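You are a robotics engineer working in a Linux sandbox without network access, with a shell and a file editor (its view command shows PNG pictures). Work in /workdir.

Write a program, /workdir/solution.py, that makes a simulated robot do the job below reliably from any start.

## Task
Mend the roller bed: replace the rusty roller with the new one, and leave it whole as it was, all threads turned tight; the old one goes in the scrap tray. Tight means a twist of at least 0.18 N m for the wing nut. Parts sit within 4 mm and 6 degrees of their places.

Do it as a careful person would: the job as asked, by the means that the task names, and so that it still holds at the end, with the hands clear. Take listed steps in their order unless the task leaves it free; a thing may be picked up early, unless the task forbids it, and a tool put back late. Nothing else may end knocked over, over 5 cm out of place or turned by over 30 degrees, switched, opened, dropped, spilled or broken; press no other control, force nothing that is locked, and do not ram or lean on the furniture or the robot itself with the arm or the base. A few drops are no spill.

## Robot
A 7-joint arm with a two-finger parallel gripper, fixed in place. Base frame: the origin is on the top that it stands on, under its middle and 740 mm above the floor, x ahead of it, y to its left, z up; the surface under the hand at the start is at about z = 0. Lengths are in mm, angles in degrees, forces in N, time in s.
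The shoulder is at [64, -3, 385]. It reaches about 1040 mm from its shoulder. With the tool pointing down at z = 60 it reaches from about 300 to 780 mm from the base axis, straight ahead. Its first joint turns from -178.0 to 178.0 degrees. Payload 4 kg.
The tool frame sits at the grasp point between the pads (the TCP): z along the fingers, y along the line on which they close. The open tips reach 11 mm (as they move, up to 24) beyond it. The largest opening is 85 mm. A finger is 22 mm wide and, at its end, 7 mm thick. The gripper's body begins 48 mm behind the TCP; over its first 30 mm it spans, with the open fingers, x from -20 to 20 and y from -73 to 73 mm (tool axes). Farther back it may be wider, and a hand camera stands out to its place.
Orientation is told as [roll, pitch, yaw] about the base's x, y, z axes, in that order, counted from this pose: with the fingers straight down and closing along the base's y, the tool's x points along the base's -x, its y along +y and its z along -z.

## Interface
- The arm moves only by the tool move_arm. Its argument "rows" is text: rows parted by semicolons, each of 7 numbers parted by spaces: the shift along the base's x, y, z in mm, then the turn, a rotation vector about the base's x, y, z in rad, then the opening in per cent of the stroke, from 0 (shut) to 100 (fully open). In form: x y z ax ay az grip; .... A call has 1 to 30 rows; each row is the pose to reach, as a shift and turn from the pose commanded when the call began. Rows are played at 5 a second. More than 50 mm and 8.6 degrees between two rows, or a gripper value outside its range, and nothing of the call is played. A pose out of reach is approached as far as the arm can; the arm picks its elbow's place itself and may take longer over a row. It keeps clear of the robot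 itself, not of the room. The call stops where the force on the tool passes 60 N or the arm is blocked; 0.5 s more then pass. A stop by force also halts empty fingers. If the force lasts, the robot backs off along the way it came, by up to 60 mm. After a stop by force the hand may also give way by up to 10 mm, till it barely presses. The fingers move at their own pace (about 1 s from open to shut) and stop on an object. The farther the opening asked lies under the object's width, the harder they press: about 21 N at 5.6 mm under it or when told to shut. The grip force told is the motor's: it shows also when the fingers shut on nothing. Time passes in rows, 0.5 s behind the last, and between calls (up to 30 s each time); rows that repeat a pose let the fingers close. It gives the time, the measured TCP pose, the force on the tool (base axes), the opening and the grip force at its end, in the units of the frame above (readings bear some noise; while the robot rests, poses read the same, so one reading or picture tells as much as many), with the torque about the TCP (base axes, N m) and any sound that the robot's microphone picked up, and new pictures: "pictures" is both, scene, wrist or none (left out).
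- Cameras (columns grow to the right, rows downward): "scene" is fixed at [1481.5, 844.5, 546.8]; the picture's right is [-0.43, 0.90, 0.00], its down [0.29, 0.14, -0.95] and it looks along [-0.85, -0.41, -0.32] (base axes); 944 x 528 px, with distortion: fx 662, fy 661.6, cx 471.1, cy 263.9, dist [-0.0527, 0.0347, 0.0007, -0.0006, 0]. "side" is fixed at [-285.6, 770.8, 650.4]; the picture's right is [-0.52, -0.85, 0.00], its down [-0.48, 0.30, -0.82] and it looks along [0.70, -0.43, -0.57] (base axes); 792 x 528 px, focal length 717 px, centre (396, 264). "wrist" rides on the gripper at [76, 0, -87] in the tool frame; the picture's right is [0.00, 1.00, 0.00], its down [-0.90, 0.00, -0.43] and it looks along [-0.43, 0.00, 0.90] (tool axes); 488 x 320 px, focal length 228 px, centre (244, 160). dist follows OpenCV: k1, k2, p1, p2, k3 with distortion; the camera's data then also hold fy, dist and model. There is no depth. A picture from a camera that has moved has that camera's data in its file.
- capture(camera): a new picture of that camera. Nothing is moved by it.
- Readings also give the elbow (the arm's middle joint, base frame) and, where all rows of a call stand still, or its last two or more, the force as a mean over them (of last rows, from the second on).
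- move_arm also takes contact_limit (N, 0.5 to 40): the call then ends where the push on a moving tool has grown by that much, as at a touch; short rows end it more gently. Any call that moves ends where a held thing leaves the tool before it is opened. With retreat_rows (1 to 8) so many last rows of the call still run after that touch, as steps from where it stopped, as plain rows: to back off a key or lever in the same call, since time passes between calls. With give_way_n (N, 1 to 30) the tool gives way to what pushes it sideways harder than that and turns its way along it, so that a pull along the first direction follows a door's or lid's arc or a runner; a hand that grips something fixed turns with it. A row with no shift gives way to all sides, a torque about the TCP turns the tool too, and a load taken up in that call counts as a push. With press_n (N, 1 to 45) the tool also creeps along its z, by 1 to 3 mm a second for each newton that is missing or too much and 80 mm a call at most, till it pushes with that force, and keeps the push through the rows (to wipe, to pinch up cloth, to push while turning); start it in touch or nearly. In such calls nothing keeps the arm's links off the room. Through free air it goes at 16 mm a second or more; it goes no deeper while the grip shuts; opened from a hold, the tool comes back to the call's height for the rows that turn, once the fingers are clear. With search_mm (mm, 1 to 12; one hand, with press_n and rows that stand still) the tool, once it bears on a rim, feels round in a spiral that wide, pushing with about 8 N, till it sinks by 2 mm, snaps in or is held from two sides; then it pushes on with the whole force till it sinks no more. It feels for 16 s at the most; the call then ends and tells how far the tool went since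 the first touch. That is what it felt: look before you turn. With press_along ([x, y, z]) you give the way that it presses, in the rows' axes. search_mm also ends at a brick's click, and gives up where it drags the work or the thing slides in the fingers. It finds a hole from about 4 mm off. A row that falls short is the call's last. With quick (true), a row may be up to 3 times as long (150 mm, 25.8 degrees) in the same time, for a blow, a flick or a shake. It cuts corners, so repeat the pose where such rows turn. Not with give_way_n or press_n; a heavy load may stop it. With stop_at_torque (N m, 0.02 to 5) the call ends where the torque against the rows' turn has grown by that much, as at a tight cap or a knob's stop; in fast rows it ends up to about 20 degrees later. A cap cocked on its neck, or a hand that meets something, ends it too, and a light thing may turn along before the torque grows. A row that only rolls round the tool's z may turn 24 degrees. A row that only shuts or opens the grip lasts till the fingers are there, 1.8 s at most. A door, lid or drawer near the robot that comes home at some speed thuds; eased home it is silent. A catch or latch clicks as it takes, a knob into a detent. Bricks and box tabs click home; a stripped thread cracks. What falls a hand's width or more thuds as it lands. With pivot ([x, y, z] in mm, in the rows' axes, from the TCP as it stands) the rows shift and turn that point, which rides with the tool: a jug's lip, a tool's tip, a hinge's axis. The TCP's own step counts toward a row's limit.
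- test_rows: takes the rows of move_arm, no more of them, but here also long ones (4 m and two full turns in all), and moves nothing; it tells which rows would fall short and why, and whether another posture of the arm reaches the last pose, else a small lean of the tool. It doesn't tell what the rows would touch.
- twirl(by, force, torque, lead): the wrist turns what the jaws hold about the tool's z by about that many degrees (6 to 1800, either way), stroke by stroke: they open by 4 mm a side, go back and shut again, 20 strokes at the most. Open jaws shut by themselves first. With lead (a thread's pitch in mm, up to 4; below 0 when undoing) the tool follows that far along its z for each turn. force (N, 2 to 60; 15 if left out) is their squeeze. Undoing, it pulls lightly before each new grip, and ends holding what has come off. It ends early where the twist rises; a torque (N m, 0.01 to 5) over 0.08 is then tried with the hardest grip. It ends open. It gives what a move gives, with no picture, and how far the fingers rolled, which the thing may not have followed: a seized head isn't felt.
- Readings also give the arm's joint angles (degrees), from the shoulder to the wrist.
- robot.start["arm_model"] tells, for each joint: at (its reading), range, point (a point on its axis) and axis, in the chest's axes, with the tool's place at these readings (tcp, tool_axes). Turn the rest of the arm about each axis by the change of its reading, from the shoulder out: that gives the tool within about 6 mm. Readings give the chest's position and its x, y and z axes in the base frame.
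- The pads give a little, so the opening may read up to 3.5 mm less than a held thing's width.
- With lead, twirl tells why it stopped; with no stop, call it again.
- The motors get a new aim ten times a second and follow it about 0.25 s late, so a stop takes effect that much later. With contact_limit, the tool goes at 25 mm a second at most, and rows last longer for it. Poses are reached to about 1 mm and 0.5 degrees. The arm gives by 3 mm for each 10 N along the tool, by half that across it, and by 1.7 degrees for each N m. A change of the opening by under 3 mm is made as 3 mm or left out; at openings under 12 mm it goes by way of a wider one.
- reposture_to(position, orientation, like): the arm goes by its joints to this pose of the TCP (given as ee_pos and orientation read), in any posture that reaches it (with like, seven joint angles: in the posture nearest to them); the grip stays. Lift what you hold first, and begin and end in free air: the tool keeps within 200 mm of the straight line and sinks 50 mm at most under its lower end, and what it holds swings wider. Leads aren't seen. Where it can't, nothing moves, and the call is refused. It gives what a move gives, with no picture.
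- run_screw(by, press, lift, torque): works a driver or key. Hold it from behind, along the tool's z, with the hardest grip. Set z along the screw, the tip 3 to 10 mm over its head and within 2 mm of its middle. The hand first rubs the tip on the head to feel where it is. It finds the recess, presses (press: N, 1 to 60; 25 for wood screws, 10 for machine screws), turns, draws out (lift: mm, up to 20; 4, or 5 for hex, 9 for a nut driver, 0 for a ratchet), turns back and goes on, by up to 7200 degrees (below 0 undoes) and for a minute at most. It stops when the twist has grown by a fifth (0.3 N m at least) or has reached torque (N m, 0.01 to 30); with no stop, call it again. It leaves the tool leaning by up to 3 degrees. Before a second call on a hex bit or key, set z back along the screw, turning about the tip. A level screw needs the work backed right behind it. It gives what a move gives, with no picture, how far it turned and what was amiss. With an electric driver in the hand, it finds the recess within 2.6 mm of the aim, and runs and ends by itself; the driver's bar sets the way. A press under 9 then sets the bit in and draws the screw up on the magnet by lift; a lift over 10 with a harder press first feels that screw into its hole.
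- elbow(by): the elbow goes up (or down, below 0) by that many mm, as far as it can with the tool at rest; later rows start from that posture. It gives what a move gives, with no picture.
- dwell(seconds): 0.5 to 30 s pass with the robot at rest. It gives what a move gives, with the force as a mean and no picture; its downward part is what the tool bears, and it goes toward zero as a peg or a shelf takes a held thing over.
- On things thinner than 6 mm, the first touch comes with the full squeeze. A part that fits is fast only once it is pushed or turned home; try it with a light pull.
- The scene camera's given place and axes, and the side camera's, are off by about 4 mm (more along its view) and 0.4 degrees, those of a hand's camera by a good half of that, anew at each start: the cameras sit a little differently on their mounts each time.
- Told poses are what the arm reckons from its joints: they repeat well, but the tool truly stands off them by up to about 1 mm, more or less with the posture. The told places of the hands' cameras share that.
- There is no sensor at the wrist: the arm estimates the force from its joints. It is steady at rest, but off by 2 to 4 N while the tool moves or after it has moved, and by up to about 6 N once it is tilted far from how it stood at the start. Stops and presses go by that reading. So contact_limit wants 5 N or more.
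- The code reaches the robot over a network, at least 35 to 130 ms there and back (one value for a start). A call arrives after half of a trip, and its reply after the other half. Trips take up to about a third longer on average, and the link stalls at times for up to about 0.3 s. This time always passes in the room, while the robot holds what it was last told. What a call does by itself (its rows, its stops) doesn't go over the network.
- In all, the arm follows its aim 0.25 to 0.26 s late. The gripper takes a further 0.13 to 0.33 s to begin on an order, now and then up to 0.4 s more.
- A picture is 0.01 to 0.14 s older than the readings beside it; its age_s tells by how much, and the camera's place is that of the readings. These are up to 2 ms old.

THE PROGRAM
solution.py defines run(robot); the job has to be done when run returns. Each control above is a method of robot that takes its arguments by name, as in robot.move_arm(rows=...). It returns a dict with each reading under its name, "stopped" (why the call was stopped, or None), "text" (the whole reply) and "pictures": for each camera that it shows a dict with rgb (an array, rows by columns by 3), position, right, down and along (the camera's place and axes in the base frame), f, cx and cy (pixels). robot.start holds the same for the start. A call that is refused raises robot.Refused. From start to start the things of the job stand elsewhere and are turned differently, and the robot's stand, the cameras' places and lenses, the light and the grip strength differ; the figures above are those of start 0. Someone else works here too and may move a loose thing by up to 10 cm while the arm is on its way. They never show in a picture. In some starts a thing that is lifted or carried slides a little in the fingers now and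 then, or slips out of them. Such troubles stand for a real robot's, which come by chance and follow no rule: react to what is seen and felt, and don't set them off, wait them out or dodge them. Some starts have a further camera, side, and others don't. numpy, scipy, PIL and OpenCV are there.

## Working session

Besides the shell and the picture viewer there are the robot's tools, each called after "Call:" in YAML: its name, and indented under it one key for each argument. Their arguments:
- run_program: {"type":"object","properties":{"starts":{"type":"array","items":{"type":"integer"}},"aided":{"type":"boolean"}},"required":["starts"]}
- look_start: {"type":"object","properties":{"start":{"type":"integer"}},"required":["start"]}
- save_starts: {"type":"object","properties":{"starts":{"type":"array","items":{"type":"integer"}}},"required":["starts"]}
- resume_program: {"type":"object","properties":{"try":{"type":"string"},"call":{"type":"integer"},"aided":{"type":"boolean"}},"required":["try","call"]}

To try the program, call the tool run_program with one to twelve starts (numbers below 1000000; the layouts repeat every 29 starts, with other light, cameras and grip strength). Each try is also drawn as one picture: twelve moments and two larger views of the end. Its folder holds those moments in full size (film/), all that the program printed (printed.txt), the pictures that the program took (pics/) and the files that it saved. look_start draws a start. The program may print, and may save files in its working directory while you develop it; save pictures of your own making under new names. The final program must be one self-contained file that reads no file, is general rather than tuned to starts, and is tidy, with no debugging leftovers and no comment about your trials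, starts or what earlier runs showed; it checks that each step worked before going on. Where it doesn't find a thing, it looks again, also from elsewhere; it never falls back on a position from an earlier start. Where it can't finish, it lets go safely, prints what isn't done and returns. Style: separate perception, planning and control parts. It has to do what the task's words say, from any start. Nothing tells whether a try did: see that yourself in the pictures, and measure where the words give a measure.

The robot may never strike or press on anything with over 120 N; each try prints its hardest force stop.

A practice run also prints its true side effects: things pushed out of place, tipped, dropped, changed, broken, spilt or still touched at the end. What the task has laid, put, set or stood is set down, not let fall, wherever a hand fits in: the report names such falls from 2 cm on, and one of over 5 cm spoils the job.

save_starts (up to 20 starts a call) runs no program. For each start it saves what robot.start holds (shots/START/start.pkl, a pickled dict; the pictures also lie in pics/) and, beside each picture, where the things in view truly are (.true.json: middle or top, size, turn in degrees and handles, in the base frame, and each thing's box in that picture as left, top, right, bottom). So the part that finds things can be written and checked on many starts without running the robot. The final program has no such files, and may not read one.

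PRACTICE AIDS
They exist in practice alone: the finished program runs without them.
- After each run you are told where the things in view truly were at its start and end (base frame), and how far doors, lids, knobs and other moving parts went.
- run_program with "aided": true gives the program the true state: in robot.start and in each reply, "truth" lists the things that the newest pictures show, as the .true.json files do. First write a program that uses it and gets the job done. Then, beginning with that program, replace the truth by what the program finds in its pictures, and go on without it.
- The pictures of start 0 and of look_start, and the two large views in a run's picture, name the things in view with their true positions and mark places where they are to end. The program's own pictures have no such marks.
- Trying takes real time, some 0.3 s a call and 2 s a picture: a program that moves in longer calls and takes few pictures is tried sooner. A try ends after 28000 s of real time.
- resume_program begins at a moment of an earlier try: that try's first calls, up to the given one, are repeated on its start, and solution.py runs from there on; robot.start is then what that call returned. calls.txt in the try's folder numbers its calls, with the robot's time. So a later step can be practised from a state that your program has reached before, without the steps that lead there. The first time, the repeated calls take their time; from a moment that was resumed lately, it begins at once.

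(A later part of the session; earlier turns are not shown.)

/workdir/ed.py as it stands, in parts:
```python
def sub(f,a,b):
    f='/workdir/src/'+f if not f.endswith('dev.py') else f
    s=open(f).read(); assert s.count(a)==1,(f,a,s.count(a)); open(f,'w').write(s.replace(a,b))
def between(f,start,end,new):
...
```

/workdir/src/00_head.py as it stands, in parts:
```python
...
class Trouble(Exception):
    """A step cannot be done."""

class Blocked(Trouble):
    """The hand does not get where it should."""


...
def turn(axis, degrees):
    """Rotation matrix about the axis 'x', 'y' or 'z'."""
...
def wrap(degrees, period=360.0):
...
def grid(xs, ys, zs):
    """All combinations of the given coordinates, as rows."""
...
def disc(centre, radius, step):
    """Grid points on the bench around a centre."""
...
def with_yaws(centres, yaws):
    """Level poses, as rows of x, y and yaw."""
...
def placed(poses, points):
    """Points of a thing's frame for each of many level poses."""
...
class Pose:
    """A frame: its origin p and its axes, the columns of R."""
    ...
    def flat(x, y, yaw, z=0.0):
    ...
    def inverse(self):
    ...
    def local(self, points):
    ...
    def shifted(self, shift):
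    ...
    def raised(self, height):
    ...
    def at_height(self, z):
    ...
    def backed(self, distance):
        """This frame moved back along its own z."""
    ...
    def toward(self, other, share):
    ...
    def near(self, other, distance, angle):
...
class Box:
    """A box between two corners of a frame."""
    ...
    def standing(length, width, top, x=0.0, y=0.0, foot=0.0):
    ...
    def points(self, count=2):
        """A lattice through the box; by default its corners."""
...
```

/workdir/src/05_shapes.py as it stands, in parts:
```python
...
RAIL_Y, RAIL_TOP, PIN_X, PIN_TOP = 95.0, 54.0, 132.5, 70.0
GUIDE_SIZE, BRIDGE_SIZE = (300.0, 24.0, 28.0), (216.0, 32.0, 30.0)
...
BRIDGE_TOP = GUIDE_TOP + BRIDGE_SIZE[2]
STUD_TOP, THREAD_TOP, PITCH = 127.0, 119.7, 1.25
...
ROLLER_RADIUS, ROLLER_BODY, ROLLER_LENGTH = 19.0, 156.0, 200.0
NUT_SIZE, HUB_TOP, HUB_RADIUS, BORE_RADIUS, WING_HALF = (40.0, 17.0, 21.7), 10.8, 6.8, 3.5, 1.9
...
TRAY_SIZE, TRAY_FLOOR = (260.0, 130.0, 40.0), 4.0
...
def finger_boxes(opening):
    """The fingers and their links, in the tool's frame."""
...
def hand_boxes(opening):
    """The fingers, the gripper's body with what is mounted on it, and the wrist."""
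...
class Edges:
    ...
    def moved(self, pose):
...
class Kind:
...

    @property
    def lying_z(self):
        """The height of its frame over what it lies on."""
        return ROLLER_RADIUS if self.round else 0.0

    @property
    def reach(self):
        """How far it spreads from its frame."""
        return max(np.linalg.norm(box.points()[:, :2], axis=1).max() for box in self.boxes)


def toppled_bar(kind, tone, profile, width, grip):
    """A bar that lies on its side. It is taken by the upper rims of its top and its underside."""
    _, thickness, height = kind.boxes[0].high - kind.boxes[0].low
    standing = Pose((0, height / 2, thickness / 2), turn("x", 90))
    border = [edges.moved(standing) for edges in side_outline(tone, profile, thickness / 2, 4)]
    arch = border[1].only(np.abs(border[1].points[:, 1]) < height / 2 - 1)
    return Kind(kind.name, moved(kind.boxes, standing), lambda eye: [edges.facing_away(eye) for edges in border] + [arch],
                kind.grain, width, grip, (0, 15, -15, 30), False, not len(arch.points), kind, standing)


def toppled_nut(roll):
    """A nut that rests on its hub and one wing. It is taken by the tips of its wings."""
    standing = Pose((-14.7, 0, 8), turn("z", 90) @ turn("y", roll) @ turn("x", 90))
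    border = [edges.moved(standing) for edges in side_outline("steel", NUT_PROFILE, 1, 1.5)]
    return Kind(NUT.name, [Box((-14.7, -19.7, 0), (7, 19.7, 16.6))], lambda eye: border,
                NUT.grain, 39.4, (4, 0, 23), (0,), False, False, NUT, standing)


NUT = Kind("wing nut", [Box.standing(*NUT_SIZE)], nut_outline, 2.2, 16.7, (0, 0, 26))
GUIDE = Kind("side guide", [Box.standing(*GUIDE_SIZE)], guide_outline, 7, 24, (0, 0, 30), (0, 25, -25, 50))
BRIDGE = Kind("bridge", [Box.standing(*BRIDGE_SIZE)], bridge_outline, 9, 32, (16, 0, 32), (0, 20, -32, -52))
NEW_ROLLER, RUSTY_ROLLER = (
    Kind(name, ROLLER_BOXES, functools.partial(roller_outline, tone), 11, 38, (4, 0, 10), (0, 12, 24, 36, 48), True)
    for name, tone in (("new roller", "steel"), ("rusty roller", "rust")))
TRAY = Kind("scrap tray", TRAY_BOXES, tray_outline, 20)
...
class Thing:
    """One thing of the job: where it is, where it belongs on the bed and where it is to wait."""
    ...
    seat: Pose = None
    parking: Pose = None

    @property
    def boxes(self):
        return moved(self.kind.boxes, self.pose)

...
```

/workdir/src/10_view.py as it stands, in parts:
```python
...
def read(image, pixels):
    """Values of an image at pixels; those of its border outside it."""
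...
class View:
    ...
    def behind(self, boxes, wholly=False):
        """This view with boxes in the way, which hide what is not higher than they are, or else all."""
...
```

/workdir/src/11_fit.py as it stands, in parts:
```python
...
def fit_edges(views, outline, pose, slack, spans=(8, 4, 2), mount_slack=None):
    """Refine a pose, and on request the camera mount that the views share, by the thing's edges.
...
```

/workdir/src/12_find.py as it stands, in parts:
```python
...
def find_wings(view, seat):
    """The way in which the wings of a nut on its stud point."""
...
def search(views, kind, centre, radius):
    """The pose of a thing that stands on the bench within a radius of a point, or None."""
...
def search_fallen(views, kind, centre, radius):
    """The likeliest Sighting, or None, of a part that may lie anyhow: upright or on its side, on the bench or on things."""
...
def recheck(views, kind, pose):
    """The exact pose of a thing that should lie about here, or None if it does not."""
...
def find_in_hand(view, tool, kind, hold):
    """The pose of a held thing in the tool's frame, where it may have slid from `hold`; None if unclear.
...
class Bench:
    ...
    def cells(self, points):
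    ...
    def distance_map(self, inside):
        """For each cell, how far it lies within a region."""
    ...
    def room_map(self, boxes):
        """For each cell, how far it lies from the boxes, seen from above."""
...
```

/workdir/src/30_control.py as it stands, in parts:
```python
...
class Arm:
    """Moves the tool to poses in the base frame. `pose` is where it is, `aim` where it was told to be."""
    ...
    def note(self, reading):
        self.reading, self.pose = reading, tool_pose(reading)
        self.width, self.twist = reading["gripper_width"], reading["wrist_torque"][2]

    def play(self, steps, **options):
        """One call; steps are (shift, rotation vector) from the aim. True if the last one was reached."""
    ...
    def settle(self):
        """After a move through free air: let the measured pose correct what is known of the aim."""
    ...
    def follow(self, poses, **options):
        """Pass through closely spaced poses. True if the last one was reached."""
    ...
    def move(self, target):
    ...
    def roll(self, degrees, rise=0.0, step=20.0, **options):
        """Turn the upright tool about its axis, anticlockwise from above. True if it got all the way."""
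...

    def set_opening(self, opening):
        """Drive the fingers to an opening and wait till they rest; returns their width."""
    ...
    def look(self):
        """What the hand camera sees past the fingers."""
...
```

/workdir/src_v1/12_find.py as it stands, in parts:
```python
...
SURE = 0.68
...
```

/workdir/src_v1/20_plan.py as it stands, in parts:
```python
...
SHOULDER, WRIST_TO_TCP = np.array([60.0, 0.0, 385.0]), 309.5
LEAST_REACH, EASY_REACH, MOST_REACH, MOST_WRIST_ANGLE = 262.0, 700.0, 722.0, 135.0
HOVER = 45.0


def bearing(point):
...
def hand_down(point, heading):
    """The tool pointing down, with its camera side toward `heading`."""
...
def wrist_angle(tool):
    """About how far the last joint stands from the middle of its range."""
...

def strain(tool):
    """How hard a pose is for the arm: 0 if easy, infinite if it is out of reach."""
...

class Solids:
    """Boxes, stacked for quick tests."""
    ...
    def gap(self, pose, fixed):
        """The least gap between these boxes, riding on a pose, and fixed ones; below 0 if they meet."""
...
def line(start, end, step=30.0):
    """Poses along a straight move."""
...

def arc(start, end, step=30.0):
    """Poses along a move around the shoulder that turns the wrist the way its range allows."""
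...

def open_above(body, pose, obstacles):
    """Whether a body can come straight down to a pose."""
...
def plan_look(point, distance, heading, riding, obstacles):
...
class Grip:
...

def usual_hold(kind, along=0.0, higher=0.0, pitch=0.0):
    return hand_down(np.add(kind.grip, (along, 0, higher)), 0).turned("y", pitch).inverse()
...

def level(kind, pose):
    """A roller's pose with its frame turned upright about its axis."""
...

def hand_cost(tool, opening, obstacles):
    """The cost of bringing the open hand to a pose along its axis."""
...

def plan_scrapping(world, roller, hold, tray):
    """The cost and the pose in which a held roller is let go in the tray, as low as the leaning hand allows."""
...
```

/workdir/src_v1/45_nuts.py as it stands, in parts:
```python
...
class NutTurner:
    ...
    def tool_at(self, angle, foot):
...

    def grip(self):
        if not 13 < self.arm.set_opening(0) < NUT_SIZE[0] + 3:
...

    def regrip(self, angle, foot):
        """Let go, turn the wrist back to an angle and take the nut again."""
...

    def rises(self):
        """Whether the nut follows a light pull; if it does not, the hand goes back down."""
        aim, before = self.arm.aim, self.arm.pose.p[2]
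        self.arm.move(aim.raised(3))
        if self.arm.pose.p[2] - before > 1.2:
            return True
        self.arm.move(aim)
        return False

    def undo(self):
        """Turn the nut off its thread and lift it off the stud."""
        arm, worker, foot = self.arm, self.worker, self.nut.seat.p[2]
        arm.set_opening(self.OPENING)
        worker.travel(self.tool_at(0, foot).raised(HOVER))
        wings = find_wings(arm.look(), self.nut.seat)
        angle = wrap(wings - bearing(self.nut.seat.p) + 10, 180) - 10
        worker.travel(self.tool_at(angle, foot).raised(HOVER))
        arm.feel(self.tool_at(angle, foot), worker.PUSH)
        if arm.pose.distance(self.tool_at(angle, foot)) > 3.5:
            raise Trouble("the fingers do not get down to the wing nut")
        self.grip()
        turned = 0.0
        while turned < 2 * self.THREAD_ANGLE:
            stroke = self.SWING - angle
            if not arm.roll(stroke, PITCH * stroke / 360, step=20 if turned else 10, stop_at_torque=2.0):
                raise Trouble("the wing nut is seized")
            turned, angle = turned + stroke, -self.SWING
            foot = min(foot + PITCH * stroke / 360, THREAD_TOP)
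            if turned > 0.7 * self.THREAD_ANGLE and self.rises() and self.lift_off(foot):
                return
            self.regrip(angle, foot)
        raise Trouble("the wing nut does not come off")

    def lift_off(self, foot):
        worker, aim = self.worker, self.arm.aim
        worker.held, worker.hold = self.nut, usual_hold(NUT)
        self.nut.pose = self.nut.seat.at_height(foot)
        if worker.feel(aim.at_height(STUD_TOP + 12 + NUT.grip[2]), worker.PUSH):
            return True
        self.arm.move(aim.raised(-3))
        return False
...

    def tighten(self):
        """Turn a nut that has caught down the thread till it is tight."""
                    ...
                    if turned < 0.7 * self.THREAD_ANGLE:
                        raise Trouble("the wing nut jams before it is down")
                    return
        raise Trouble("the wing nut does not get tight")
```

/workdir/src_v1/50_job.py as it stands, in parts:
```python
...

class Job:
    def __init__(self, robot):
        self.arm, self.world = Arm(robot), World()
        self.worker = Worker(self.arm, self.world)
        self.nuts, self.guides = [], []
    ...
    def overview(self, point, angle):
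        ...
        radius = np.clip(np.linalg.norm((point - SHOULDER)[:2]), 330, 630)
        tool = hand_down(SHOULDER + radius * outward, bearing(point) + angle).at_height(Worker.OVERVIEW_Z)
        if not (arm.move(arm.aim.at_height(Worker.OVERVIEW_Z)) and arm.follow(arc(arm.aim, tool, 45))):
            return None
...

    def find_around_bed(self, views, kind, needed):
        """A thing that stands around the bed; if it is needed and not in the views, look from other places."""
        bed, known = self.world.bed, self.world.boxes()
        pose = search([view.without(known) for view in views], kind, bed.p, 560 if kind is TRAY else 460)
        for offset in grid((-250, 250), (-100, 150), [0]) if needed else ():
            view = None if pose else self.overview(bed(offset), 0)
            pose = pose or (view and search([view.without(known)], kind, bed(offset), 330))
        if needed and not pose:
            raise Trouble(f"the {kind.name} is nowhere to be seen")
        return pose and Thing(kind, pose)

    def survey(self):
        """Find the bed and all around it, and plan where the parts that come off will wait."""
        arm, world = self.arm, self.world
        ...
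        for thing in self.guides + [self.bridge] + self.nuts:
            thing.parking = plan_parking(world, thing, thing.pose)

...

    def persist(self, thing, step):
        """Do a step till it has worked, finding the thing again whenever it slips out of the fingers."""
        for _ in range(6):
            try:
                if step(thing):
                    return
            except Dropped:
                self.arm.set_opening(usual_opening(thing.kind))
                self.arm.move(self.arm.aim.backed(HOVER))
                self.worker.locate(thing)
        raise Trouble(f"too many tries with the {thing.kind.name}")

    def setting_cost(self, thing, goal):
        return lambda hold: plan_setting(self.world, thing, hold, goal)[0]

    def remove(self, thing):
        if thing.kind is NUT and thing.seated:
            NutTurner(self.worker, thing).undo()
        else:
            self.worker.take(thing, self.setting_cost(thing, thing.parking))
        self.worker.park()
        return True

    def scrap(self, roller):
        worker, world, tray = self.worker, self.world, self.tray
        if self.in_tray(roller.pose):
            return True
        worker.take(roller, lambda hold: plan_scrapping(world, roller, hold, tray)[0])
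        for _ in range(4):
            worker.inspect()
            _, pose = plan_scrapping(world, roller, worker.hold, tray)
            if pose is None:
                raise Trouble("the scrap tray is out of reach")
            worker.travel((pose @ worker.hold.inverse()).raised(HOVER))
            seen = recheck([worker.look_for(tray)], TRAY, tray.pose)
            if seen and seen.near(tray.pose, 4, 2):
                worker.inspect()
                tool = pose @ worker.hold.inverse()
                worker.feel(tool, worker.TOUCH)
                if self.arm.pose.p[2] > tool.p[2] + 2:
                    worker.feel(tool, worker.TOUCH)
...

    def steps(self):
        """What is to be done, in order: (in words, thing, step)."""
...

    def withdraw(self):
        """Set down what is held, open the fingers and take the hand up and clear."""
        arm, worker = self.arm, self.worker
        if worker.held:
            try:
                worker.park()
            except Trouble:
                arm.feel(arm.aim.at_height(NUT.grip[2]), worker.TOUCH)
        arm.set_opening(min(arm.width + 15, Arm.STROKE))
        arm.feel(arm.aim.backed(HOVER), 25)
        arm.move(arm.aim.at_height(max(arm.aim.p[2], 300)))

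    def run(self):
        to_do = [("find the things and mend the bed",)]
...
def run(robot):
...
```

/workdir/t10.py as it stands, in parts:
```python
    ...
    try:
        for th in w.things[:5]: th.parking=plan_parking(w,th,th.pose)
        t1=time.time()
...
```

```bash
cd /workdir && python - <<'E'
from ed import *
between('00_head.py','class Blocked(Trouble)','\n# =====','''class Setback(Trouble):
    """A step went wrong, but may be tried again."""


class Blocked(Setback):
    """The hand does not get where it should."""


class Lost(Setback):
    """A thing is not where it should be, on the bench or in the hand."""

    def __init__(self, thing):
        super().__init__(f"the {thing.kind.name} is not where it should be")
        thing.lost = True

''')
sub('05_shapes.py','''    parking: Pose = None

''','''    parking: Pose = None
    lost: bool = False

''')
sub('20_plan.py','''LEAST_REACH, EASY_REACH, MOST_REACH, MOST_WRIST_ANGLE = 262.0, 700.0, 722.0, 135.0
HOVER = 45.0
''','''EASY_REACH, MOST_REACH, MOST_WRIST_ANGLE = 700.0, 722.0, 135.0
HOVER = 45.0
''')
between('20_plan.py','def strain(tool)','class Solids','''def wrist_place(tool):
    """Where the wrist is as seen from the shoulder, and how near the robot's body lets it come there."""
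    wrist = tool.backed(WRIST_TO_TCP).p
    return wrist - SHOULDER, float(np.interp(bearing(wrist), (45, 115, 150, 180), (262, 330, 330, 300)))


def strain(tool):
    """How hard a pose is for the arm: 0 if easy, infinite if it is out of reach."""
    wrist, least = wrist_place(tool)
    reach, out, angle = np.linalg.norm(wrist), np.hypot(*wrist[:2]), abs(wrist_angle(tool))
    if out < least or reach > MOST_REACH or angle > MOST_WRIST_ANGLE or wrist[:2] @ tool.R[:2, 2] < -0.5 * out:
        return np.inf
    return 0.5 * max(0.0, reach - EASY_REACH) + 0.3 * max(0.0, least + 30 - out) + 0.5 * max(0.0, angle - 100)


def within_reach(tool):
    """A pose, shifted in or out as far as the arm needs."""
    wrist, least = wrist_place(tool)
    out = np.hypot(*wrist[:2])
    wanted = np.clip(out, least - 5, np.sqrt(max((MOST_REACH + 5) ** 2 - wrist[2] ** 2, least ** 2)))
    return tool.shifted(wrist * (1, 1, 0) * (wanted / out - 1))


''')
between('20_plan.py','def arc(','def open_above','''def arc(start, end, step=30.0, bulge=0.0):
    """Poses along a move around the shoulder that turns the wrist the way its range allows."""
    swing = wrap(bearing(end.p) - bearing(start.p))
    spin = swing + wrist_angle(end) - wrist_angle(start)

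    def swung(pose, around, about):
        return Pose(SHOULDER + turn("z", around) @ (pose.p - SHOULDER), turn("z", about) @ pose.R)

    rest = swung(end, -swing, -spin)
    radius = max(np.linalg.norm((pose.p - SHOULDER)[:2]) for pose in (start, end))
    length = np.hypot(start.distance(rest), np.radians(swing) * radius) + 2.5 * abs(bulge)
    count = int(max(1, np.ceil(length / step), np.ceil((abs(spin) + start.angle(rest)) / 7)))
    aside = bulge * np.cross((0, 0, 1), end.p - start.p) / max(start.distance(end), 100)
    return [within_reach(swung(start.toward(rest, t), swing * t, spin * t).shifted(aside * np.sin(np.pi * t)))
            for t in np.arange(1, count + 1) / count]


def cheapest(options, extra):
    """Of (cost, option) pairs, the one whose cost with the dearer test `extra` is least; (inf, None) if none will do."""
    best, least = None, np.inf
    for cost, option in sorted(options, key=lambda pair: pair[0]):
        if cost >= least:
            break
        cost += extra(option)
        if cost < least:
            best, least = option, cost
    return least, best


def tightness(gap, least, easy):
    """The cost of a gap: 0 from `easy` on, infinite below `least`."""
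    return np.inf if gap < least else 4.0 * max(0.0, easy - gap)


def plan_route(start, end, riding, obstacles):
    """The legs of a low and free way from one pose to another: up, across and down."""
    riding = Solids(riding)
    wanted = np.clip(min(riding.gap(start, obstacles), riding.gap(end, obstacles)) - 0.5, 4, 10)

    def across(height, bulge, step):
        return arc(start.at_height(height), end.at_height(height), step, bulge)

    def extra(way):
        poses = [within_reach(start.at_height(way[0]))] + across(*way, 12)
        return 10 * tightness(min(riding.gap(pose, obstacles) for pose in poses), 0, wanted)

    low = max(start.p[2], end.p[2])
    _, way = cheapest([(rise + 0.5 * abs(bulge), (low + rise, bulge)) for rise in range(0, max(int(440 - low), 1), 10)
                       for bulge in (0, -50, 50, -100, 100)], extra)
    if way is None:
        raise Blocked("there is no free way for the hand")
    top_start, top_end = start.at_height(way[0]), end.at_height(way[0])
    legs = [(start, top_start, line(start, top_start)), (top_start, top_end, across(*way, 30)), (top_end, end, line(top_end, end))]
    return [[within_reach(pose) for pose in poses] for begin, finish, poses in legs if not begin.near(finish, 0.2, 0.1)]


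def free_height(world, thing, pose):
    """How far over a pose a thing is free of all else, such as a stud that runs through it."""
    body, obstacles = Solids(thing.kind.boxes), world.obstacles(thing)
    return next((height for height in np.arange(35.0, 140.0, 2.0) if body.gap(pose.raised(height), obstacles) > 5), HOVER)


''')
between('20_plan.py','def usual_hold','def level','''def usual_hold(kind, flip=0, along=0.0, higher=0.0, pitch=0.0):
    """A thing's pose in the tool's frame; `flip` is 180 for the hand the other way round."""
    x, y, z = np.add(kind.grip, (along, 0, higher))
    return hand_down((-x if flip and kind.symmetric else x, y, z), flip).turned("y", pitch).inverse()


def usual_opening(kind):
    return kind.width + (14 if kind.round else 18)


def rolled(kind, pose):
    """(cost, pose) for the poses of a thing that differ only by a roller's turn about its axis."""
    return [(1.5 * abs(roll), pose.turned("x", roll)) for roll in (range(-39, 40, 3) if kind.round else [0])]


def alike(kind, pose):
    """(cost, pose) for the poses in which a thing looks the same. Bars keep their way round if they can."""
    flips = [(0, pose)] + [(250 if kind in (GUIDE, BRIDGE) else 10, pose.turned("z", 180))] * kind.symmetric
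    return [(cost + more, other) for cost, flipped in flips for more, other in rolled(kind, flipped)]


''')
between('20_plan.py','def hand_cost','def plan_scrapping','''def hand_cost(tool, opening, obstacles, least=1.0):
    """The cost of bringing the open hand to a pose along its axis."""
    hand = Solids(hand_boxes(opening))
    room = min(hand.gap(tool.backed(back), obstacles) + 0.1 * back for back in (0, 15, 30, HOVER))
    return tightness(room, least, 5.0)


def plan_grip(world, thing, onward):
    """The best free grip of a thing, or None. `onward(hold)` is the cost of what is to follow."""
    kind, obstacles, options, later = thing.kind, world.obstacles(thing), [], {}
    for flip, along, higher, pitch in itertools.product((0, 180), [0] if thing.seated else kind.shifts,
                                                        (0, 5) if kind.round else (0, 2.5), (0, -10, 10, -20, 20)):
        hold = usual_hold(kind, flip, along, higher, pitch)
        tool = hold.inverse()
        for cost, pose in rolled(kind, thing.pose):
            cost += abs(along) * (1 if kind.round else 4) + higher * (2 if kind.round else 20) + 2.5 * abs(pitch)
            cost += strain(pose @ tool) + strain((pose @ tool).backed(HOVER))
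            options += [(cost + 2 * less, Grip(pose, hold, usual_opening(kind) - less)) for less in (0, 4, 8)]

    def extra(grip):
        cost = hand_cost(grip.tool, grip.opening, obstacles)
        if cost < np.inf and grip.hold not in later:
            later[grip.hold] = min(400.0, onward(grip.hold))
        return cost + later.get(grip.hold, 0.0)

    return cheapest(options, extra)[1]


def plan_setting(world, thing, hold, goal):
    """The cost and the pose, alike to `goal`, in which a held thing is best set down."""
    obstacles, tool = world.obstacles(thing), hold.inverse()
    options = [(cost + strain(pose @ tool) + strain((pose @ tool).raised(70)), pose) for cost, pose in alike(thing.kind, goal)]
    return cheapest(options, lambda pose: hand_cost(pose @ tool, thing.kind.width + 10, obstacles, least=-2.5))


def tipping_hold(kind, hold):
    """For a toppled part in the hand: where it will stand, in the tool's frame, if let go well past its tipping point."""
    down = -kind.standing.R[2]
    spin = Rotation.from_rotvec(np.radians(30) * np.cross((0, 0, 1), down)).as_matrix()
    return hold @ kind.standing @ Pose().swung(kind.standing.p[2] * down, spin).inverse()


def tipping_cost(kind, hold):
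    """Infinite if the leaning hand would meet the bench before the toppled part does."""
    hand = moved(hand_boxes(kind.width), tipping_hold(kind, hold).inverse())
    return tightness(min(box.points()[:, 2].min() for box in hand), -2, 0)


def free_places(world, thing, kind, near, boxes, step, yaws):
    """(cost, level pose) for the places on the bench that have room for a thing.

    They are to be near, and the way there is to lead over bare bench, where a slip does no harm.
    """
    bench, bed = world.bench, moved([Box.standing(GUIDE_SIZE[0], 2 * RAIL_Y, RAIL_TOP)], world.bed)
    room, edge = bench.room_map(boxes + bed), bench.distance_map(bench.top)
    unsafe = ((bench.room_map(world.boxes(thing) + bed) < 20) | (edge < 35)).astype(np.float32)
    centres = disc(world.bed.p, 460, step)
    centres = centres[(read(room, bench.cells(centres)) > 15) & (read(edge, bench.cells(centres)) > 20)]
    ways = near.p + (centres - near.p)[:, None] * np.linspace(0, 1, 24)[:, None]
    far = np.linalg.norm((centres - near.p)[:, :2], axis=1) * (1 + 2.5 * read(unsafe, bench.cells(ways)).mean(1))
    poses = with_yaws(centres, near.yaw + yaws)
    half = np.max([box.points().max(0) for box in kind.boxes], 0)
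    spine = bench.cells(placed(poses, grid(np.linspace(-1, 1, 13) * (half[0] - half[1] / 2), [0], [0])))
    spare_room, spare_edge = (read(distances, spine).min(1) - half[1] for distances in (room, edge))
    bare = read(bench.bare.astype(np.float32), spine).mean(1)
    costs = (np.add.outer(far, 0.6 * np.abs(yaws)).ravel()
             + 4 * np.maximum(0, 32 - spare_room) + 4 * np.maximum(0, 50 - spare_edge) + 400 * (1 - bare))
    fit = (spare_room > 7) & (spare_edge > 12) & (bare > 0.6)
    return zip(costs[fit], poses[fit])


def plan_parking(world, thing, kind, near, holds):
    """A place on the bench where a thing, in one of the holds, can be set down as this kind; None if there is none.

    It leaves room for the others and for the hand at each of them.
    """
    others = [other for other in world.things if other is not thing]
    waiting = [box for other in others if other.parking for box in moved(other.kind.boxes, other.parking)]
    hands = Solids([box for other in others if other.kind.width for pose in (other.pose, other.parking) if pose
                    for box in moved(finger_boxes(usual_opening(other.kind)), pose @ usual_hold(other.kind).inverse())])
    boxes = world.boxes(*([] if thing.seated else [thing])) + waiting + world.blocked
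    obstacles, on_the_way = Solids(boxes), world.obstacles(*[other for other in world.things if other.seated], thing)
    body, hand = Solids(kind.boxes), Solids(hand_boxes(usual_opening(kind)))
    tools = [(cost, hold.inverse(), Solids(hand_boxes(kind.width) + moved(kind.boxes, hold))) for cost, hold in holds]

    def extra(row):
        pose, least = Pose.flat(*row, kind.lying_z), np.inf
        for cost, tool, riding in tools:
            there = pose @ tool
            cost += 2 * strain(there)
            if cost >= least or strain(there.raised(130)) == np.inf:
                continue
            if body.gap(pose, hands) < 5 or not open_above(body, pose, obstacles):
                break
            drawn_back = there.shifted(-30 * there.R[:, 2] * (1, 1, 0))
            cost += tightness(min(hand.gap(at, obstacles) for at in (there, drawn_back, there.raised(HOVER))), 6, 20)
            if cost < least and thing.seated:
                way = arc((near.at_height(STUD_TOP + 10) @ tool), there.raised(STUD_TOP + 10), 25)
                cost += 150 * any(riding.gap(at, on_the_way) < 5 for at in way)
            least = min(least, cost)
        return least

    step, yaws = (8, np.arange(-120, 121, 30 if kind is NUT else 7.5)) if thing.seated else (16, np.arange(-180, 180, 15))
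    _, best = cheapest(free_places(world, thing, kind, near, boxes, step, yaws), extra)
    return None if best is None else Pose.flat(*best, kind.lying_z)


def plan_waiting(world, thing):
    """Where a part that is to come off the bed will wait."""
    holds = [(8 * abs(pitch), usual_hold(thing.kind, flip, pitch=pitch)) for flip in (0, 180) for pitch in (0, -20, 20)]
    holds = [(cost + strain(thing.pose @ hold.inverse()), hold) for cost, hold in holds]
    place = plan_parking(world, thing, thing.kind, thing.pose, [pair for pair in holds if pair[0] < np.inf])
    if place is None:
        raise Trouble(f"there is no free place for the {thing.kind.name}")
    return place


''')
sub('30_control.py','''    def set_opening(self, opening):''','''    def seek_hole(self, force, spread):
        """Press down and feel round in a spiral till what is held sinks in."""
        self.play([self.STILL] * 2, press_n=force, search_mm=spread)
        self.aim, self.samples = self.pose, 0

    def set_opening(self, opening):''')
sub('30_control.py','''        self.width, self.twist = reading["gripper_width"], reading["wrist_torque"][2]''','''        self.width, self.lift, self.twist = reading["gripper_width"], reading["force"][2], reading["wrist_torque"][2]''')
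E
cat > src/40_hand.py <<'E'


# ======================================================================================
# Skills: looking, taking and putting
# ======================================================================================

class Worker:
    """Handles things with the arm, checks each step and keeps the world up to date."""

    TOUCH, PUSH, PULL = 8.0, 12.0, 25.0
    NUDGES = [(0, 0, 0), (0, 0, 0), (0.9, 0, 0), (-0.9, 0, 0), (0, 0.9, 0), (0, -0.9, 0), (0, 0, 0.5), (0, 0, -0.5),
              (1.8, 0, 0), (-1.8, 0, 0), (0, 1.8, 0), (0, -1.8, 0)]

    def __init__(self, arm, world):
        self.arm, self.world = arm, world
        self.held = self.hold = None

    # ---- moving ----

    @property
    def held_pose(self):
        return level(self.held.kind, self.arm.pose @ self.hold)

    def riding(self):
        return hand_boxes(self.arm.width) + (moved(self.held.kind.boxes, self.hold) if self.held else [])

    def release(self):
        """Note that the held thing is out of the hand, and lies on the bench under it."""
        thing, pose = self.held, self.held_pose
        thing.pose, self.held = Pose.flat(*pose.p[:2], pose.yaw, thing.kind.lying_z), None
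        return thing

    def check_hold(self):
        if self.held and self.arm.width < self.held.kind.width - 5:
            raise Lost(self.release())

    def travel(self, target):
        for leg in plan_route(self.arm.aim, target, self.riding(), self.world.obstacles(self.held)):
            arrived = self.arm.follow(leg)
            self.check_hold()
            if not arrived:
                raise Blocked("the hand did not get through")
            self.arm.settle()

    def feel(self, target, force):
        arrived = self.arm.feel(target, force)
        self.check_hold()
        return arrived

    def back_off(self):
        """Draw the hand back from what it is at; if it is not carrying anything, it opens first."""
        arm = self.arm
        if not self.held and arm.gripping:
            arm.set_opening(min(arm.width + 12, Arm.STROKE))
        arm.feel(within_reach(arm.aim.raised(HOVER) if self.held else arm.aim.backed(HOVER)), self.PULL)

    # ---- looking ----

    def look_for(self, thing):
        """A view that heeds what all else that is known hides."""
        view = self.arm.look().behind(self.world.boxes(thing, self.held))
        self.check_hold()
        return view.behind(moved(self.held.kind.boxes, self.held_pose), wholly=True) if self.held else view

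    def look_from(self, point, distance, heading, thing):
        """A view of a point from about this distance, or None if the hand cannot get there."""
        tool = plan_look(point, distance, heading, self.riding(), self.world.obstacles(self.held))
        if tool is None:
            return None
        try:
            self.travel(tool)
        except Blocked:
            return None
        return self.look_for(thing)

    def locate(self, thing):
        """Find a thing that is not where it was: from above that place, from higher up, then from all around."""
        kind, last = thing.kind.upright or thing.kind, thing.pose
        first, close, spread = (190, 110, 20) if kind is NUT else (280, 190, 60)
        looks = [(last.p * (1, 1, 0), first, 170), (last.p * (1, 1, 0), 330, 300)]
        looks += [(self.world.bed(offset), first + 30, 220) for offset in grid((0, -260, 260), (-130, 190), [0])]
        if not self.held:
            self.arm.set_opening(Arm.STROKE)
        for point, distance, radius in looks:
            view = self.look_from(point, distance, last.yaw + 90, thing)
            seen = view and search_fallen([view], kind, point, radius)
            if not seen or seen.quality < 0.55:
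                continue
            views = [self.look_from(seen.pose.p, close, seen.pose.yaw + angle, thing) for angle in (90, 30)]
            seen = search_fallen([other for other in views if other] + [view], kind, seen.pose.p, spread)
            if seen and seen.quality > SURE:
                turned = seen.kind.symmetric and abs(wrap(seen.pose.yaw - last.yaw)) > 90
                thing.kind, thing.pose, thing.lost = seen.kind, level(seen.kind, seen.pose.turned("z", 180 * turned)), False
                if thing.seat and self.in_seat(thing, thing.pose):
                    thing.pose = thing.seat
                return
        raise Trouble(f"the {kind.name} is nowhere to be seen")

    @staticmethod
    def in_seat(thing, pose):
        pose = level(thing.kind, pose.turned("z", 180 * (abs(wrap(pose.yaw - thing.seat.yaw)) > 90)))
        return pose.distance(thing.seat) < (5 if thing.kind.round else 3.5) and Pose(R=pose.R).near(Pose(R=thing.seat.R), 1, 4)

    def inspect(self):
        """See how the held thing lies in the fingers now. False if that is not clear."""
        view = self.arm.look()
        self.check_hold()
        hold = None if self.held.kind.upright else find_in_hand(view, self.arm.pose, self.held.kind, self.hold)
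        self.hold = hold or self.hold
        return hold is not None

    # ---- taking ----

    def still_there(self, thing, grip, distance):
        """Look at a thing that is about to be taken, and correct the grip if it lies nearly as expected."""
        if thing.seated:
            return True
        seen = recheck([self.look_for(thing)], thing.kind, grip.pose)
        if seen is None or not seen.near(grip.pose, distance, 30 if thing.kind is NUT else 6):
            return False
        grip.pose, thing.pose = seen, level(thing.kind, seen)
        return True

    def take(self, thing, onward):
        """Grip a thing and lift it clear. `onward(hold)` is the cost of what is to follow."""
        arm, grip = self.arm, plan_grip(self.world, thing, onward)
        if grip is None:
            raise Trouble(f"the hand cannot get at the {thing.kind.name}")
        arm.set_opening(grip.opening)
        self.travel(grip.tool.backed(HOVER))
        if not self.still_there(thing, grip, 7):
            raise Lost(thing)
        arm.move(grip.tool.backed(HOVER - 10))
        arm.feel(grip.tool, self.PUSH)
        if arm.pose.distance(grip.tool) > 3.5 or not self.still_there(thing, grip, 4):
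            raise Lost(thing)
        if abs(arm.set_opening(0) - thing.kind.width) > 3:
            raise Lost(thing)
        self.held, self.hold = thing, arm.pose.inverse() @ grip.pose
        self.inspect()
        self.lift()

    def lift(self):
        thing, start = self.held, self.arm.aim
        height, thing.pose = free_height(self.world, thing, thing.pose), copy.copy(thing.pose)
        for x, y, _ in self.NUDGES:
            if self.feel(start.shifted((x, y, height)), self.PULL):
                if not self.inspect():
                    self.feel(within_reach(self.arm.aim.raised(15)), self.PULL)
                return
            self.arm.move(self.arm.aim.raised(-2))
        self.arm.feel(start, self.TOUCH)
        self.held = None
        raise Lost(thing)

    # ---- putting ----

    def let_go(self, spare=10.0):
        """Open the fingers a little and draw the hand back; returns the pose in which the thing was left."""
        pose, thing = self.held_pose, self.release()
        self.arm.set_opening(thing.kind.width + spare)
        self.arm.move(within_reach(self.arm.aim.backed(HOVER)))
        return pose

    def hover_over(self, goal, height):
        """Bring the held thing over a goal; returns the pose, alike to the goal, that it is to take, or None."""
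        _, pose = plan_setting(self.world, self.held, self.hold, goal)
        if pose:
            self.travel((pose @ self.hold.inverse()).raised(height))
        return pose

    def touch_down(self, tool):
        """Lower the hand to about a pose, till it meets something."""
        for _ in range(3):
            if self.feel(tool.raised(-4), self.TOUCH) or self.arm.pose.p[2] < tool.p[2] + 1.5:
                return

    def park(self):
        """Set the held thing down on a free place of the bench."""
        thing = self.held
        for _ in range(4):
            thing.parking = thing.parking or plan_parking(self.world, thing, thing.kind, self.held_pose, [(0, self.hold)])
            if thing.parking is None:
                break
            pose = self.hover_over(thing.parking, HOVER)
            if pose:
                self.inspect()
                tool = pose @ self.hold.inverse()
                self.arm.move(tool.raised(HOVER - 5))
                self.touch_down(tool)
                self.inspect()
                if self.held_pose.p[2] < pose.p[2] + (12 if thing.kind.name == NUT.name else 5):
                    self.let_go()
                    return
                self.feel(tool.raised(HOVER), self.PULL)
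                self.world.blocked += moved(thing.kind.boxes, thing.parking)
            thing.parking = None
        raise Trouble(f"the {thing.kind.name} could not be set down")

    def stand_up(self, thing):
        """Take a part that lies on its side, lean the hand and let the part tip onto its foot."""
        arm, kind = self.arm, thing.kind
        self.take(thing, lambda hold: tipping_cost(kind, hold))
        if tipping_cost(kind, self.hold) == np.inf:
            thing.parking = plan_parking(self.world, thing, kind, thing.pose.turned("z", 180), [(0, self.hold)])
            self.park()
            return
        hold = tipping_hold(kind, self.hold)
        thing.parking = plan_parking(self.world, thing, kind.upright, thing.pose @ kind.standing, [(0, hold)])
        if thing.parking is None:
            raise Trouble(f"there is no room to stand the {kind.name} up")
        tool = thing.parking @ hold.inverse()
        self.travel(tool.raised(HOVER))
        self.touch_down(tool)
        self.release()
        arm.set_opening(kind.width + 7)
        arm.feel(arm.aim.shifted(-30 * tool.R[:, 2] * (1, 1, 0) + (0, 0, 2)), self.PULL)
        arm.feel(within_reach(arm.aim.raised(HOVER)), self.PULL)
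        thing.pose = thing.parking
        self.locate(thing)

    def insert(self):
        """Lower the held part into its seat on the bed and let it go there."""
        thing = self.held
        height = above = free_height(self.world, thing, thing.seat)
        pose = self.hover_over(thing.seat, height + 3)
        if pose is None:
            raise Setback(f"the {thing.kind.name} cannot be fitted as it is held")
        for x, y, yaw in self.NUDGES:
            self.inspect()
            tool = (pose @ Pose.flat(x, y, yaw)) @ self.hold.inverse()
            self.feel(tool.raised(above), self.PULL)
            self.feel(tool.raised(-4), self.PUSH)
            self.inspect()
            above = self.held_pose.p[2] - pose.p[2]
            if above < 2.5:
                thing.pose = self.let_go()
                return
            above += 4
            self.feel(self.arm.aim.raised(4), self.PULL)
        self.feel((pose @ self.hold.inverse()).raised(height - HOVER), self.PULL)
        raise Setback(f"the {thing.kind.name} does not go into its seat")

    def see_again(self, thing):
        """Where a thing that has just been let go is seen to lie."""
        pose, quality = fit_edges([self.arm.look()], thing.kind.outline, thing.pose, (4, 4, 4, 0, 2, 2))
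        if quality < 0.55:
            raise Lost(thing)
        return pose
E
python - <<'E'
import sys; sys.path.insert(0,'/workdir')
from ed import *
between('45_nuts.py','    def grip(self):','    def regrip','''    @property
    def on_stud(self):
        return self.nut.pose.distance(self.nut.seat) < THREAD_TOP - BRIDGE_TOP + 1

    def grip(self):
        if not 13 < self.arm.set_opening(0) < NUT_SIZE[0] + 3:
            raise Lost(self.nut)

    def reach(self):
        """Come down on the nut on its stud and grip it."""
        arm, worker, foot = self.arm, self.worker, self.nut.pose.p[2]
        arm.set_opening(self.OPENING)
        worker.travel(self.tool_at(0, foot).raised(HOVER))
        wings = find_wings(arm.look(), self.nut.pose)
        tool = self.tool_at(wrap(wings - bearing(self.nut.seat.p) + 10, 180) - 10, foot)
        worker.travel(tool.raised(HOVER))
        arm.feel(tool, worker.PUSH)
        if arm.pose.distance(tool) > 3.5:
            raise Blocked("the fingers do not get down to the wing nut")
        self.grip()

    def felt_on_stud(self):
        """Whether a nut that was lost over its stud has fallen onto it."""
        nut, last = self.nut, self.nut.pose
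        if np.linalg.norm((last.p - nut.seat.p)[:2]) > 25:
            return False
        try:
            nut.pose, nut.lost = nut.seat.at_height(THREAD_TOP), False
            self.reach()
        except Setback:
            nut.pose, nut.lost = last, True
        self.worker.back_off()
        return not nut.lost

''')
between('45_nuts.py','    def rises(self):','    def tighten','''    def rises(self):
        """Whether the nut follows a light pull; if it does not, the hand goes back down."""
        arm, aim, before = self.arm, self.arm.aim, self.arm.pose.p[2]
        for pull in (3, 5.5, 8):
            arm.move(aim.raised(pull))
            if arm.pose.p[2] - before > 1.5:
                return True
            if arm.lift < -4:
                break
        arm.move(aim)
        return False

    def undo(self):
        """Turn the nut off its thread and lift it off the stud."""
        arm, foot = self.arm, self.nut.pose.p[2]
        self.reach()
        for stroke in range(int(2 * self.THREAD_ANGLE / 180)):
            angle = self.SWING - wrist_angle(arm.aim)
            if not arm.roll(angle, PITCH * angle / 360, step=20 if stroke else 10, stop_at_torque=2.0):
                raise Trouble("the wing nut is seized")
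            foot = min(foot + PITCH * angle / 360, THREAD_TOP)
            self.nut.pose = self.nut.seat.at_height(foot)
            if foot > THREAD_TOP - 2.3 and self.rises() and self.lift_off():
                return
            self.regrip(-self.SWING, foot)
        raise Trouble("the wing nut does not come off")

    def lift_off(self):
        worker, aim = self.worker, self.arm.aim
        worker.held, worker.hold = self.nut, usual_hold(NUT)
        if worker.feel(aim.at_height(STUD_TOP + 12 + NUT.grip[2]), worker.PUSH):
            return True
        self.arm.move(aim.raised(-3))
        return False

    def bring(self):
        """Take the nut, from the bench or where it lies loose on its stud, and hold it over the thread."""
        worker = self.worker
        if self.on_stud:
            self.reach()
            worker.held, worker.hold = self.nut, usual_hold(NUT)
            return
        worker.take(self.nut, lambda hold: 0.0)
        heading = (self.tool_at(self.SWING, THREAD_TOP) @ worker.hold).yaw
        if not worker.hover_over(Pose.flat(*self.nut.seat.p[:2], heading, THREAD_TOP), STUD_TOP + 12 - THREAD_TOP):
            raise Setback("the wing nut cannot be put on as it is held")

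    def swing_to(self, angle, sink=0.0):
        """Turn the hand about the stud."""
        start, shares = self.arm.aim, np.linspace(0, 1, 25)[1:]
        by = angle - wrist_angle(start)
        if abs(by) > 20:
            self.arm.follow([start.swung(self.nut.seat.p, turn("z", by * t)).raised(-sink * t) for t in shares], stop_at_torque=0.6)
        self.worker.check_hold()

    def put_on(self):
        """Feel the nut down onto its thread and turn it till the thread has caught."""
        arm, worker = self.arm, self.worker
        self.bring()
        for _ in range(3):
            self.swing_to(self.SWING)
            tool = arm.aim.raised(THREAD_TOP - worker.held_pose.p[2])
            worker.feel(tool.raised(-3), worker.TOUCH)
            if arm.pose.p[2] > tool.p[2] + 2:
                worker.feel(arm.aim.raised(-4), worker.TOUCH)
            if arm.pose.p[2] > tool.p[2] + 3.5:
                arm.seek_hole(worker.TOUCH, 6)
            self.swing_to(-self.SWING, sink=PITCH)
            if not self.rises():
                worker.held, self.nut.pose = None, self.nut.seat.at_height(THREAD_TOP)
                return
        raise Setback("the wing nut does not catch the thread")

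''')
sub('45_nuts.py','''                        raise Trouble("the wing nut jams before it is down")
''','''                        raise Trouble("the wing nut jams before it is down")
                    self.nut.pose = self.nut.seat
''')
sub('50_job.py','''class Job:
''','''class Job:
    OVERVIEW_Z = 370.0

''')
sub('50_job.py','Worker.OVERVIEW_Z)\n        if not (arm.move(arm.aim.at_height(Worker.OVERVIEW_Z))','self.OVERVIEW_Z)\n        if not (arm.move(within_reach(arm.aim.at_height(self.OVERVIEW_Z)))')
between('50_job.py','    def find_around_bed','    def survey','''    def find_around_bed(self, views, kind, needed):
        """A thing that stands around the bed; if it is needed and not in the views, look from other places."""
        bed, known = self.world.bed, self.world.boxes()
        pose = search([view.behind(known) for view in views], kind, bed.p, 560 if kind is TRAY else 460)
        for x, y, angle in [(x, y, angle) for y, angle in ((120, 90), (-80, -90)) for x in (330, -330)] if needed else ():
            view = None if pose else self.overview(bed((x, y, 0)), angle)
            views += [view] if view else []
            pose = pose or (view and search([view.behind(known) for view in views[::-1]], kind, bed((x, y, 0)), 330))
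        if needed and not pose:
            raise Trouble(f"the {kind.name} is nowhere to be seen")
        return pose and Thing(kind, pose)

''')
sub('50_job.py','thing.parking = plan_parking(world, thing, thing.pose)','thing.parking = plan_waiting(world, thing)')
between('50_job.py','    def persist','    def steps','''    def persist(self, thing, step):
        """Do a step till it has worked. After a setback, first find the thing again and stand it up."""
        worker, setback = self.worker, None
        for _ in range(10):
            try:
                if worker.held:
                    worker.park()
                if thing.lost and not (thing.kind is NUT and NutTurner(worker, thing).felt_on_stud()):
                    worker.locate(thing)
                if thing.kind.upright:
                    worker.stand_up(thing)
                else:
                    step(thing)
                    return
            except Setback as latest:
                setback = latest
                worker.back_off()
        raise Trouble(setback or f"the {thing.kind.name} does not stand up")

    def setting_cost(self, thing, goal):
        return lambda hold: plan_setting(self.world, thing, hold, goal)[0] if goal else 0.0

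    def remove(self, thing):
        turner = NutTurner(self.worker, thing)
        if thing.parking and thing.pose.near(thing.parking, 20, 45 if thing.kind is NUT else 5):
            return
        if thing.kind is NUT and turner.on_stud:
            turner.undo()
        else:
            self.worker.take(thing, self.setting_cost(thing, thing.parking))
        self.worker.park()

    def in_tray(self, pose):
        ends = self.tray.pose.local(pose(grid((-ROLLER_BODY / 2, ROLLER_BODY / 2), [0], [0])))
        return bool(np.all(np.abs(ends) < np.multiply(TRAY_SIZE, (0.5, 0.5, 0.9))))

    def scrap(self, roller):
        if not self.in_tray(roller.pose):
            self.worker.take(roller, lambda hold: plan_scrapping(self.world, roller, hold, self.tray)[0])
            self.lay_in_tray(roller)
            roller.pose = self.worker.see_again(roller)
            if not self.in_tray(roller.pose):
                raise Lost(roller)

    def lay_in_tray(self, roller):
        arm, worker, tray = self.arm, self.worker, self.tray
        for _ in range(4):
            _, pose = plan_scrapping(self.world, roller, worker.hold, tray)
            if pose is None:
                break
            worker.travel((pose @ worker.hold.inverse()).raised(HOVER))
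            seen = recheck([worker.look_for(tray)], TRAY, tray.pose)
            if seen and seen.near(tray.pose, 4, 2):
                worker.inspect()
                tool = pose @ worker.hold.inverse()
                worker.feel(tool, worker.TOUCH)
                if arm.pose.p[2] > tool.p[2] + 2:
                    worker.feel(tool, worker.TOUCH)
                worker.inspect()
                if worker.held_pose.near(level(roller.kind, pose), 7, 5):
                    worker.let_go(spare=8)
                    roller.pose = level(roller.kind, pose).at_height(TRAY_FLOOR + ROLLER_RADIUS)
                    return
                worker.feel(tool.raised(HOVER), worker.PULL)
            if seen:
                tray.pose = seen
            else:
                worker.locate(tray)
        raise Setback("the rusty roller could not be laid in the tray")

    def fit(self, thing):
        worker = self.worker
        if not thing.seated:
            worker.take(thing, self.setting_cost(thing, thing.seat))
            worker.insert()
            if not worker.in_seat(thing, worker.see_again(thing)):
                raise Lost(thing)
        thing.pose, thing.parking = thing.seat, None

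    def fasten(self, nut):
        turner = NutTurner(self.worker, nut)
        turner.put_on()
        turner.tighten()
        nut.parking = None

''')
between('50_job.py','    def withdraw','    def run(self)','''    def withdraw(self):
        """Set down what is held, open the fingers and take the hand up and clear."""
        arm, worker = self.arm, self.worker
        try:
            if worker.held:
                worker.park()
        except Trouble:
            arm.feel(arm.aim.at_height(NUT.grip[2]), worker.TOUCH)
        worker.held = None
        worker.back_off()
        arm.move(within_reach(arm.aim.at_height(max(arm.aim.p[2], 260))))

''')
sub('40_hand.py','''        if not self.held and arm.gripping:''','''        if not self.held and arm.opening == 0:''')
sub('40_hand.py','''        return pose.distance(thing.seat) < (5 if thing.kind.round else 3.5) and Pose(R=pose.R).near(Pose(R=thing.seat.R), 1, 4)''','''        return pose.near(thing.seat, 5 if thing.kind.round else 3.5, 4)''')
E
cat ed.py; sed -i 's/th.parking=plan_parking(w,th,th.pose)/th.parking=plan_waiting(w,th)/' t10.py; python t10.py
```

```text
def sub(f,a,b):
    f='/workdir/src/'+f if not f.endswith('dev.py') else f
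    s=open(f).read(); assert s.count(a)==1,(f,a,s.count(a)); open(f,'w').write(s.replace(a,b))
def between(f,start,end,new):
    f='/workdir/src/'+f if not f.endswith('dev.py') else f
    s=open(f).read(); a=s.index(start); b=s.index(end,a+1) if end else len(s); open(f,'w').write(s[:a]+new+s[b:])
0 scrap lean 0 0 drop 0 | new lean 6 [-4.  0. 10.] 52 0 0.0 7.4 1.5
1 scrap lean 20 23 drop 0 | new lean 3 [-4.  0. 10.] 52 0 0.0 6.0 20.3
2 scrap lean 0 0 drop 0 | new lean 6 [-4.  0. 10.] 52 0 0.0 10.8 1.9
3 scrap lean 0 18 drop 0 | new lean 3 [-4.  0. 10.] 52 0 0.0 5.1 10.6
4 scrap lean 0 0 drop 0 | new lean 6 [-4.  0. 10.] 52 0 0.0 5.8 1.6
5 scrap lean 0 15 drop 0 | new lean 3 [-4.  0. 10.] 52 0 0.0 12.3 10.0
6 scrap lean 0 18 drop 0 | new lean 9 [-28.   0.  15.] 52 0 0.0 5.7 11.4
7 scrap lean 0 0 drop 0 | new lean 3 [-4.  0. 10.] 52 0 0.0 7.2 1.9
8 scrap lean 10 12 drop 0 | new lean 0 [-4.  0. 10.] 52 0 0.0 4.0 12.1
9 scrap lean 0 39 drop 8 | new lean 3 [-4.  0. 10.] 52 0 0.0 4.5 23.9
10 scrap lean 0 9 drop 0 | new lean 18 [-4.  0. 15.] 52 5 0.0 3.7 3.0
11 scrap lean 10 34 drop 6 | new lean 3 [-4.  0. 10.] 52 0 0.0 8.4 25.4
12 scrap lean 0 9 drop 0 | new lean 0 [-40.   0.  10.] 52 0 0.0 4.5 5.2
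13 scrap lean 20 31 drop 4 | new lean 18 [-28.   0.  15.] 52 5 0.9075616385434842 5.4 22.4
14 scrap lean 0 30 drop 4 | new lean 9 [-28.   0.  15.] 52 0 0.0 5.2 19.3
15 scrap lean 0 6 drop 0 | new lean 0 [-4.  0. 10.] 52 0 0.0 2.0 2.3
16 scrap lean 0 0 drop 0 | new lean 3 [-4.  0. 10.] 52 0 0.0 4.0 1.2
17 scrap lean 0 21 drop 2 | new lean 0 [-4.  0. 10.] 52 0 0.0 2.5 11.3
18 scrap lean 0 0 drop 0 | new lean 6 [-4.  0. 10.] 52 0 0.0 5.6 1.5
19 scrap lean 0 6 drop 0 | new lean 18 [-4.  0. 15.] 52 5 0.0 1.6 1.4
20 scrap lean 0 24 drop 4 | new lean 3 [-28.   0.  10.] 52 0 0.0 3.8 17.0
21 scrap lean 0 0 drop 0 | new lean 3 [-28.   0.  10.] 52 11 10.0 6.3 1.7
22 scrap lean 0 0 drop 0 | new lean 3 [-4.  0. 10.] 52 0 0.0 5.7 1.5
23 scrap lean 10 21 drop 2 | new lean 3 [-40.   0.  10.] 48 9 0.0 3.6 12.3
24 scrap lean 0 33 drop 6 | new lean 6 [-16.   0.  15.] 52 16 0.0 3.9 17.5
25 scrap lean 0 0 drop 0 | new lean 9 [-4.  0. 10.] 52 5 0.0 1.4 0.5
26 scrap lean 0 30 drop 4 | new lean 0 [-4.  0. 10.] 52 0 0.0 2.2 9.6
27 scrap lean 10 21 drop 2 | new lean 3 [-4.  0. 15.] 52 7 0.0 2.1 8.9
28 scrap lean 0 0 drop 0 | new lean 6 [-4.  0. 10.] 52 0 0.0 2.2 1.3
```

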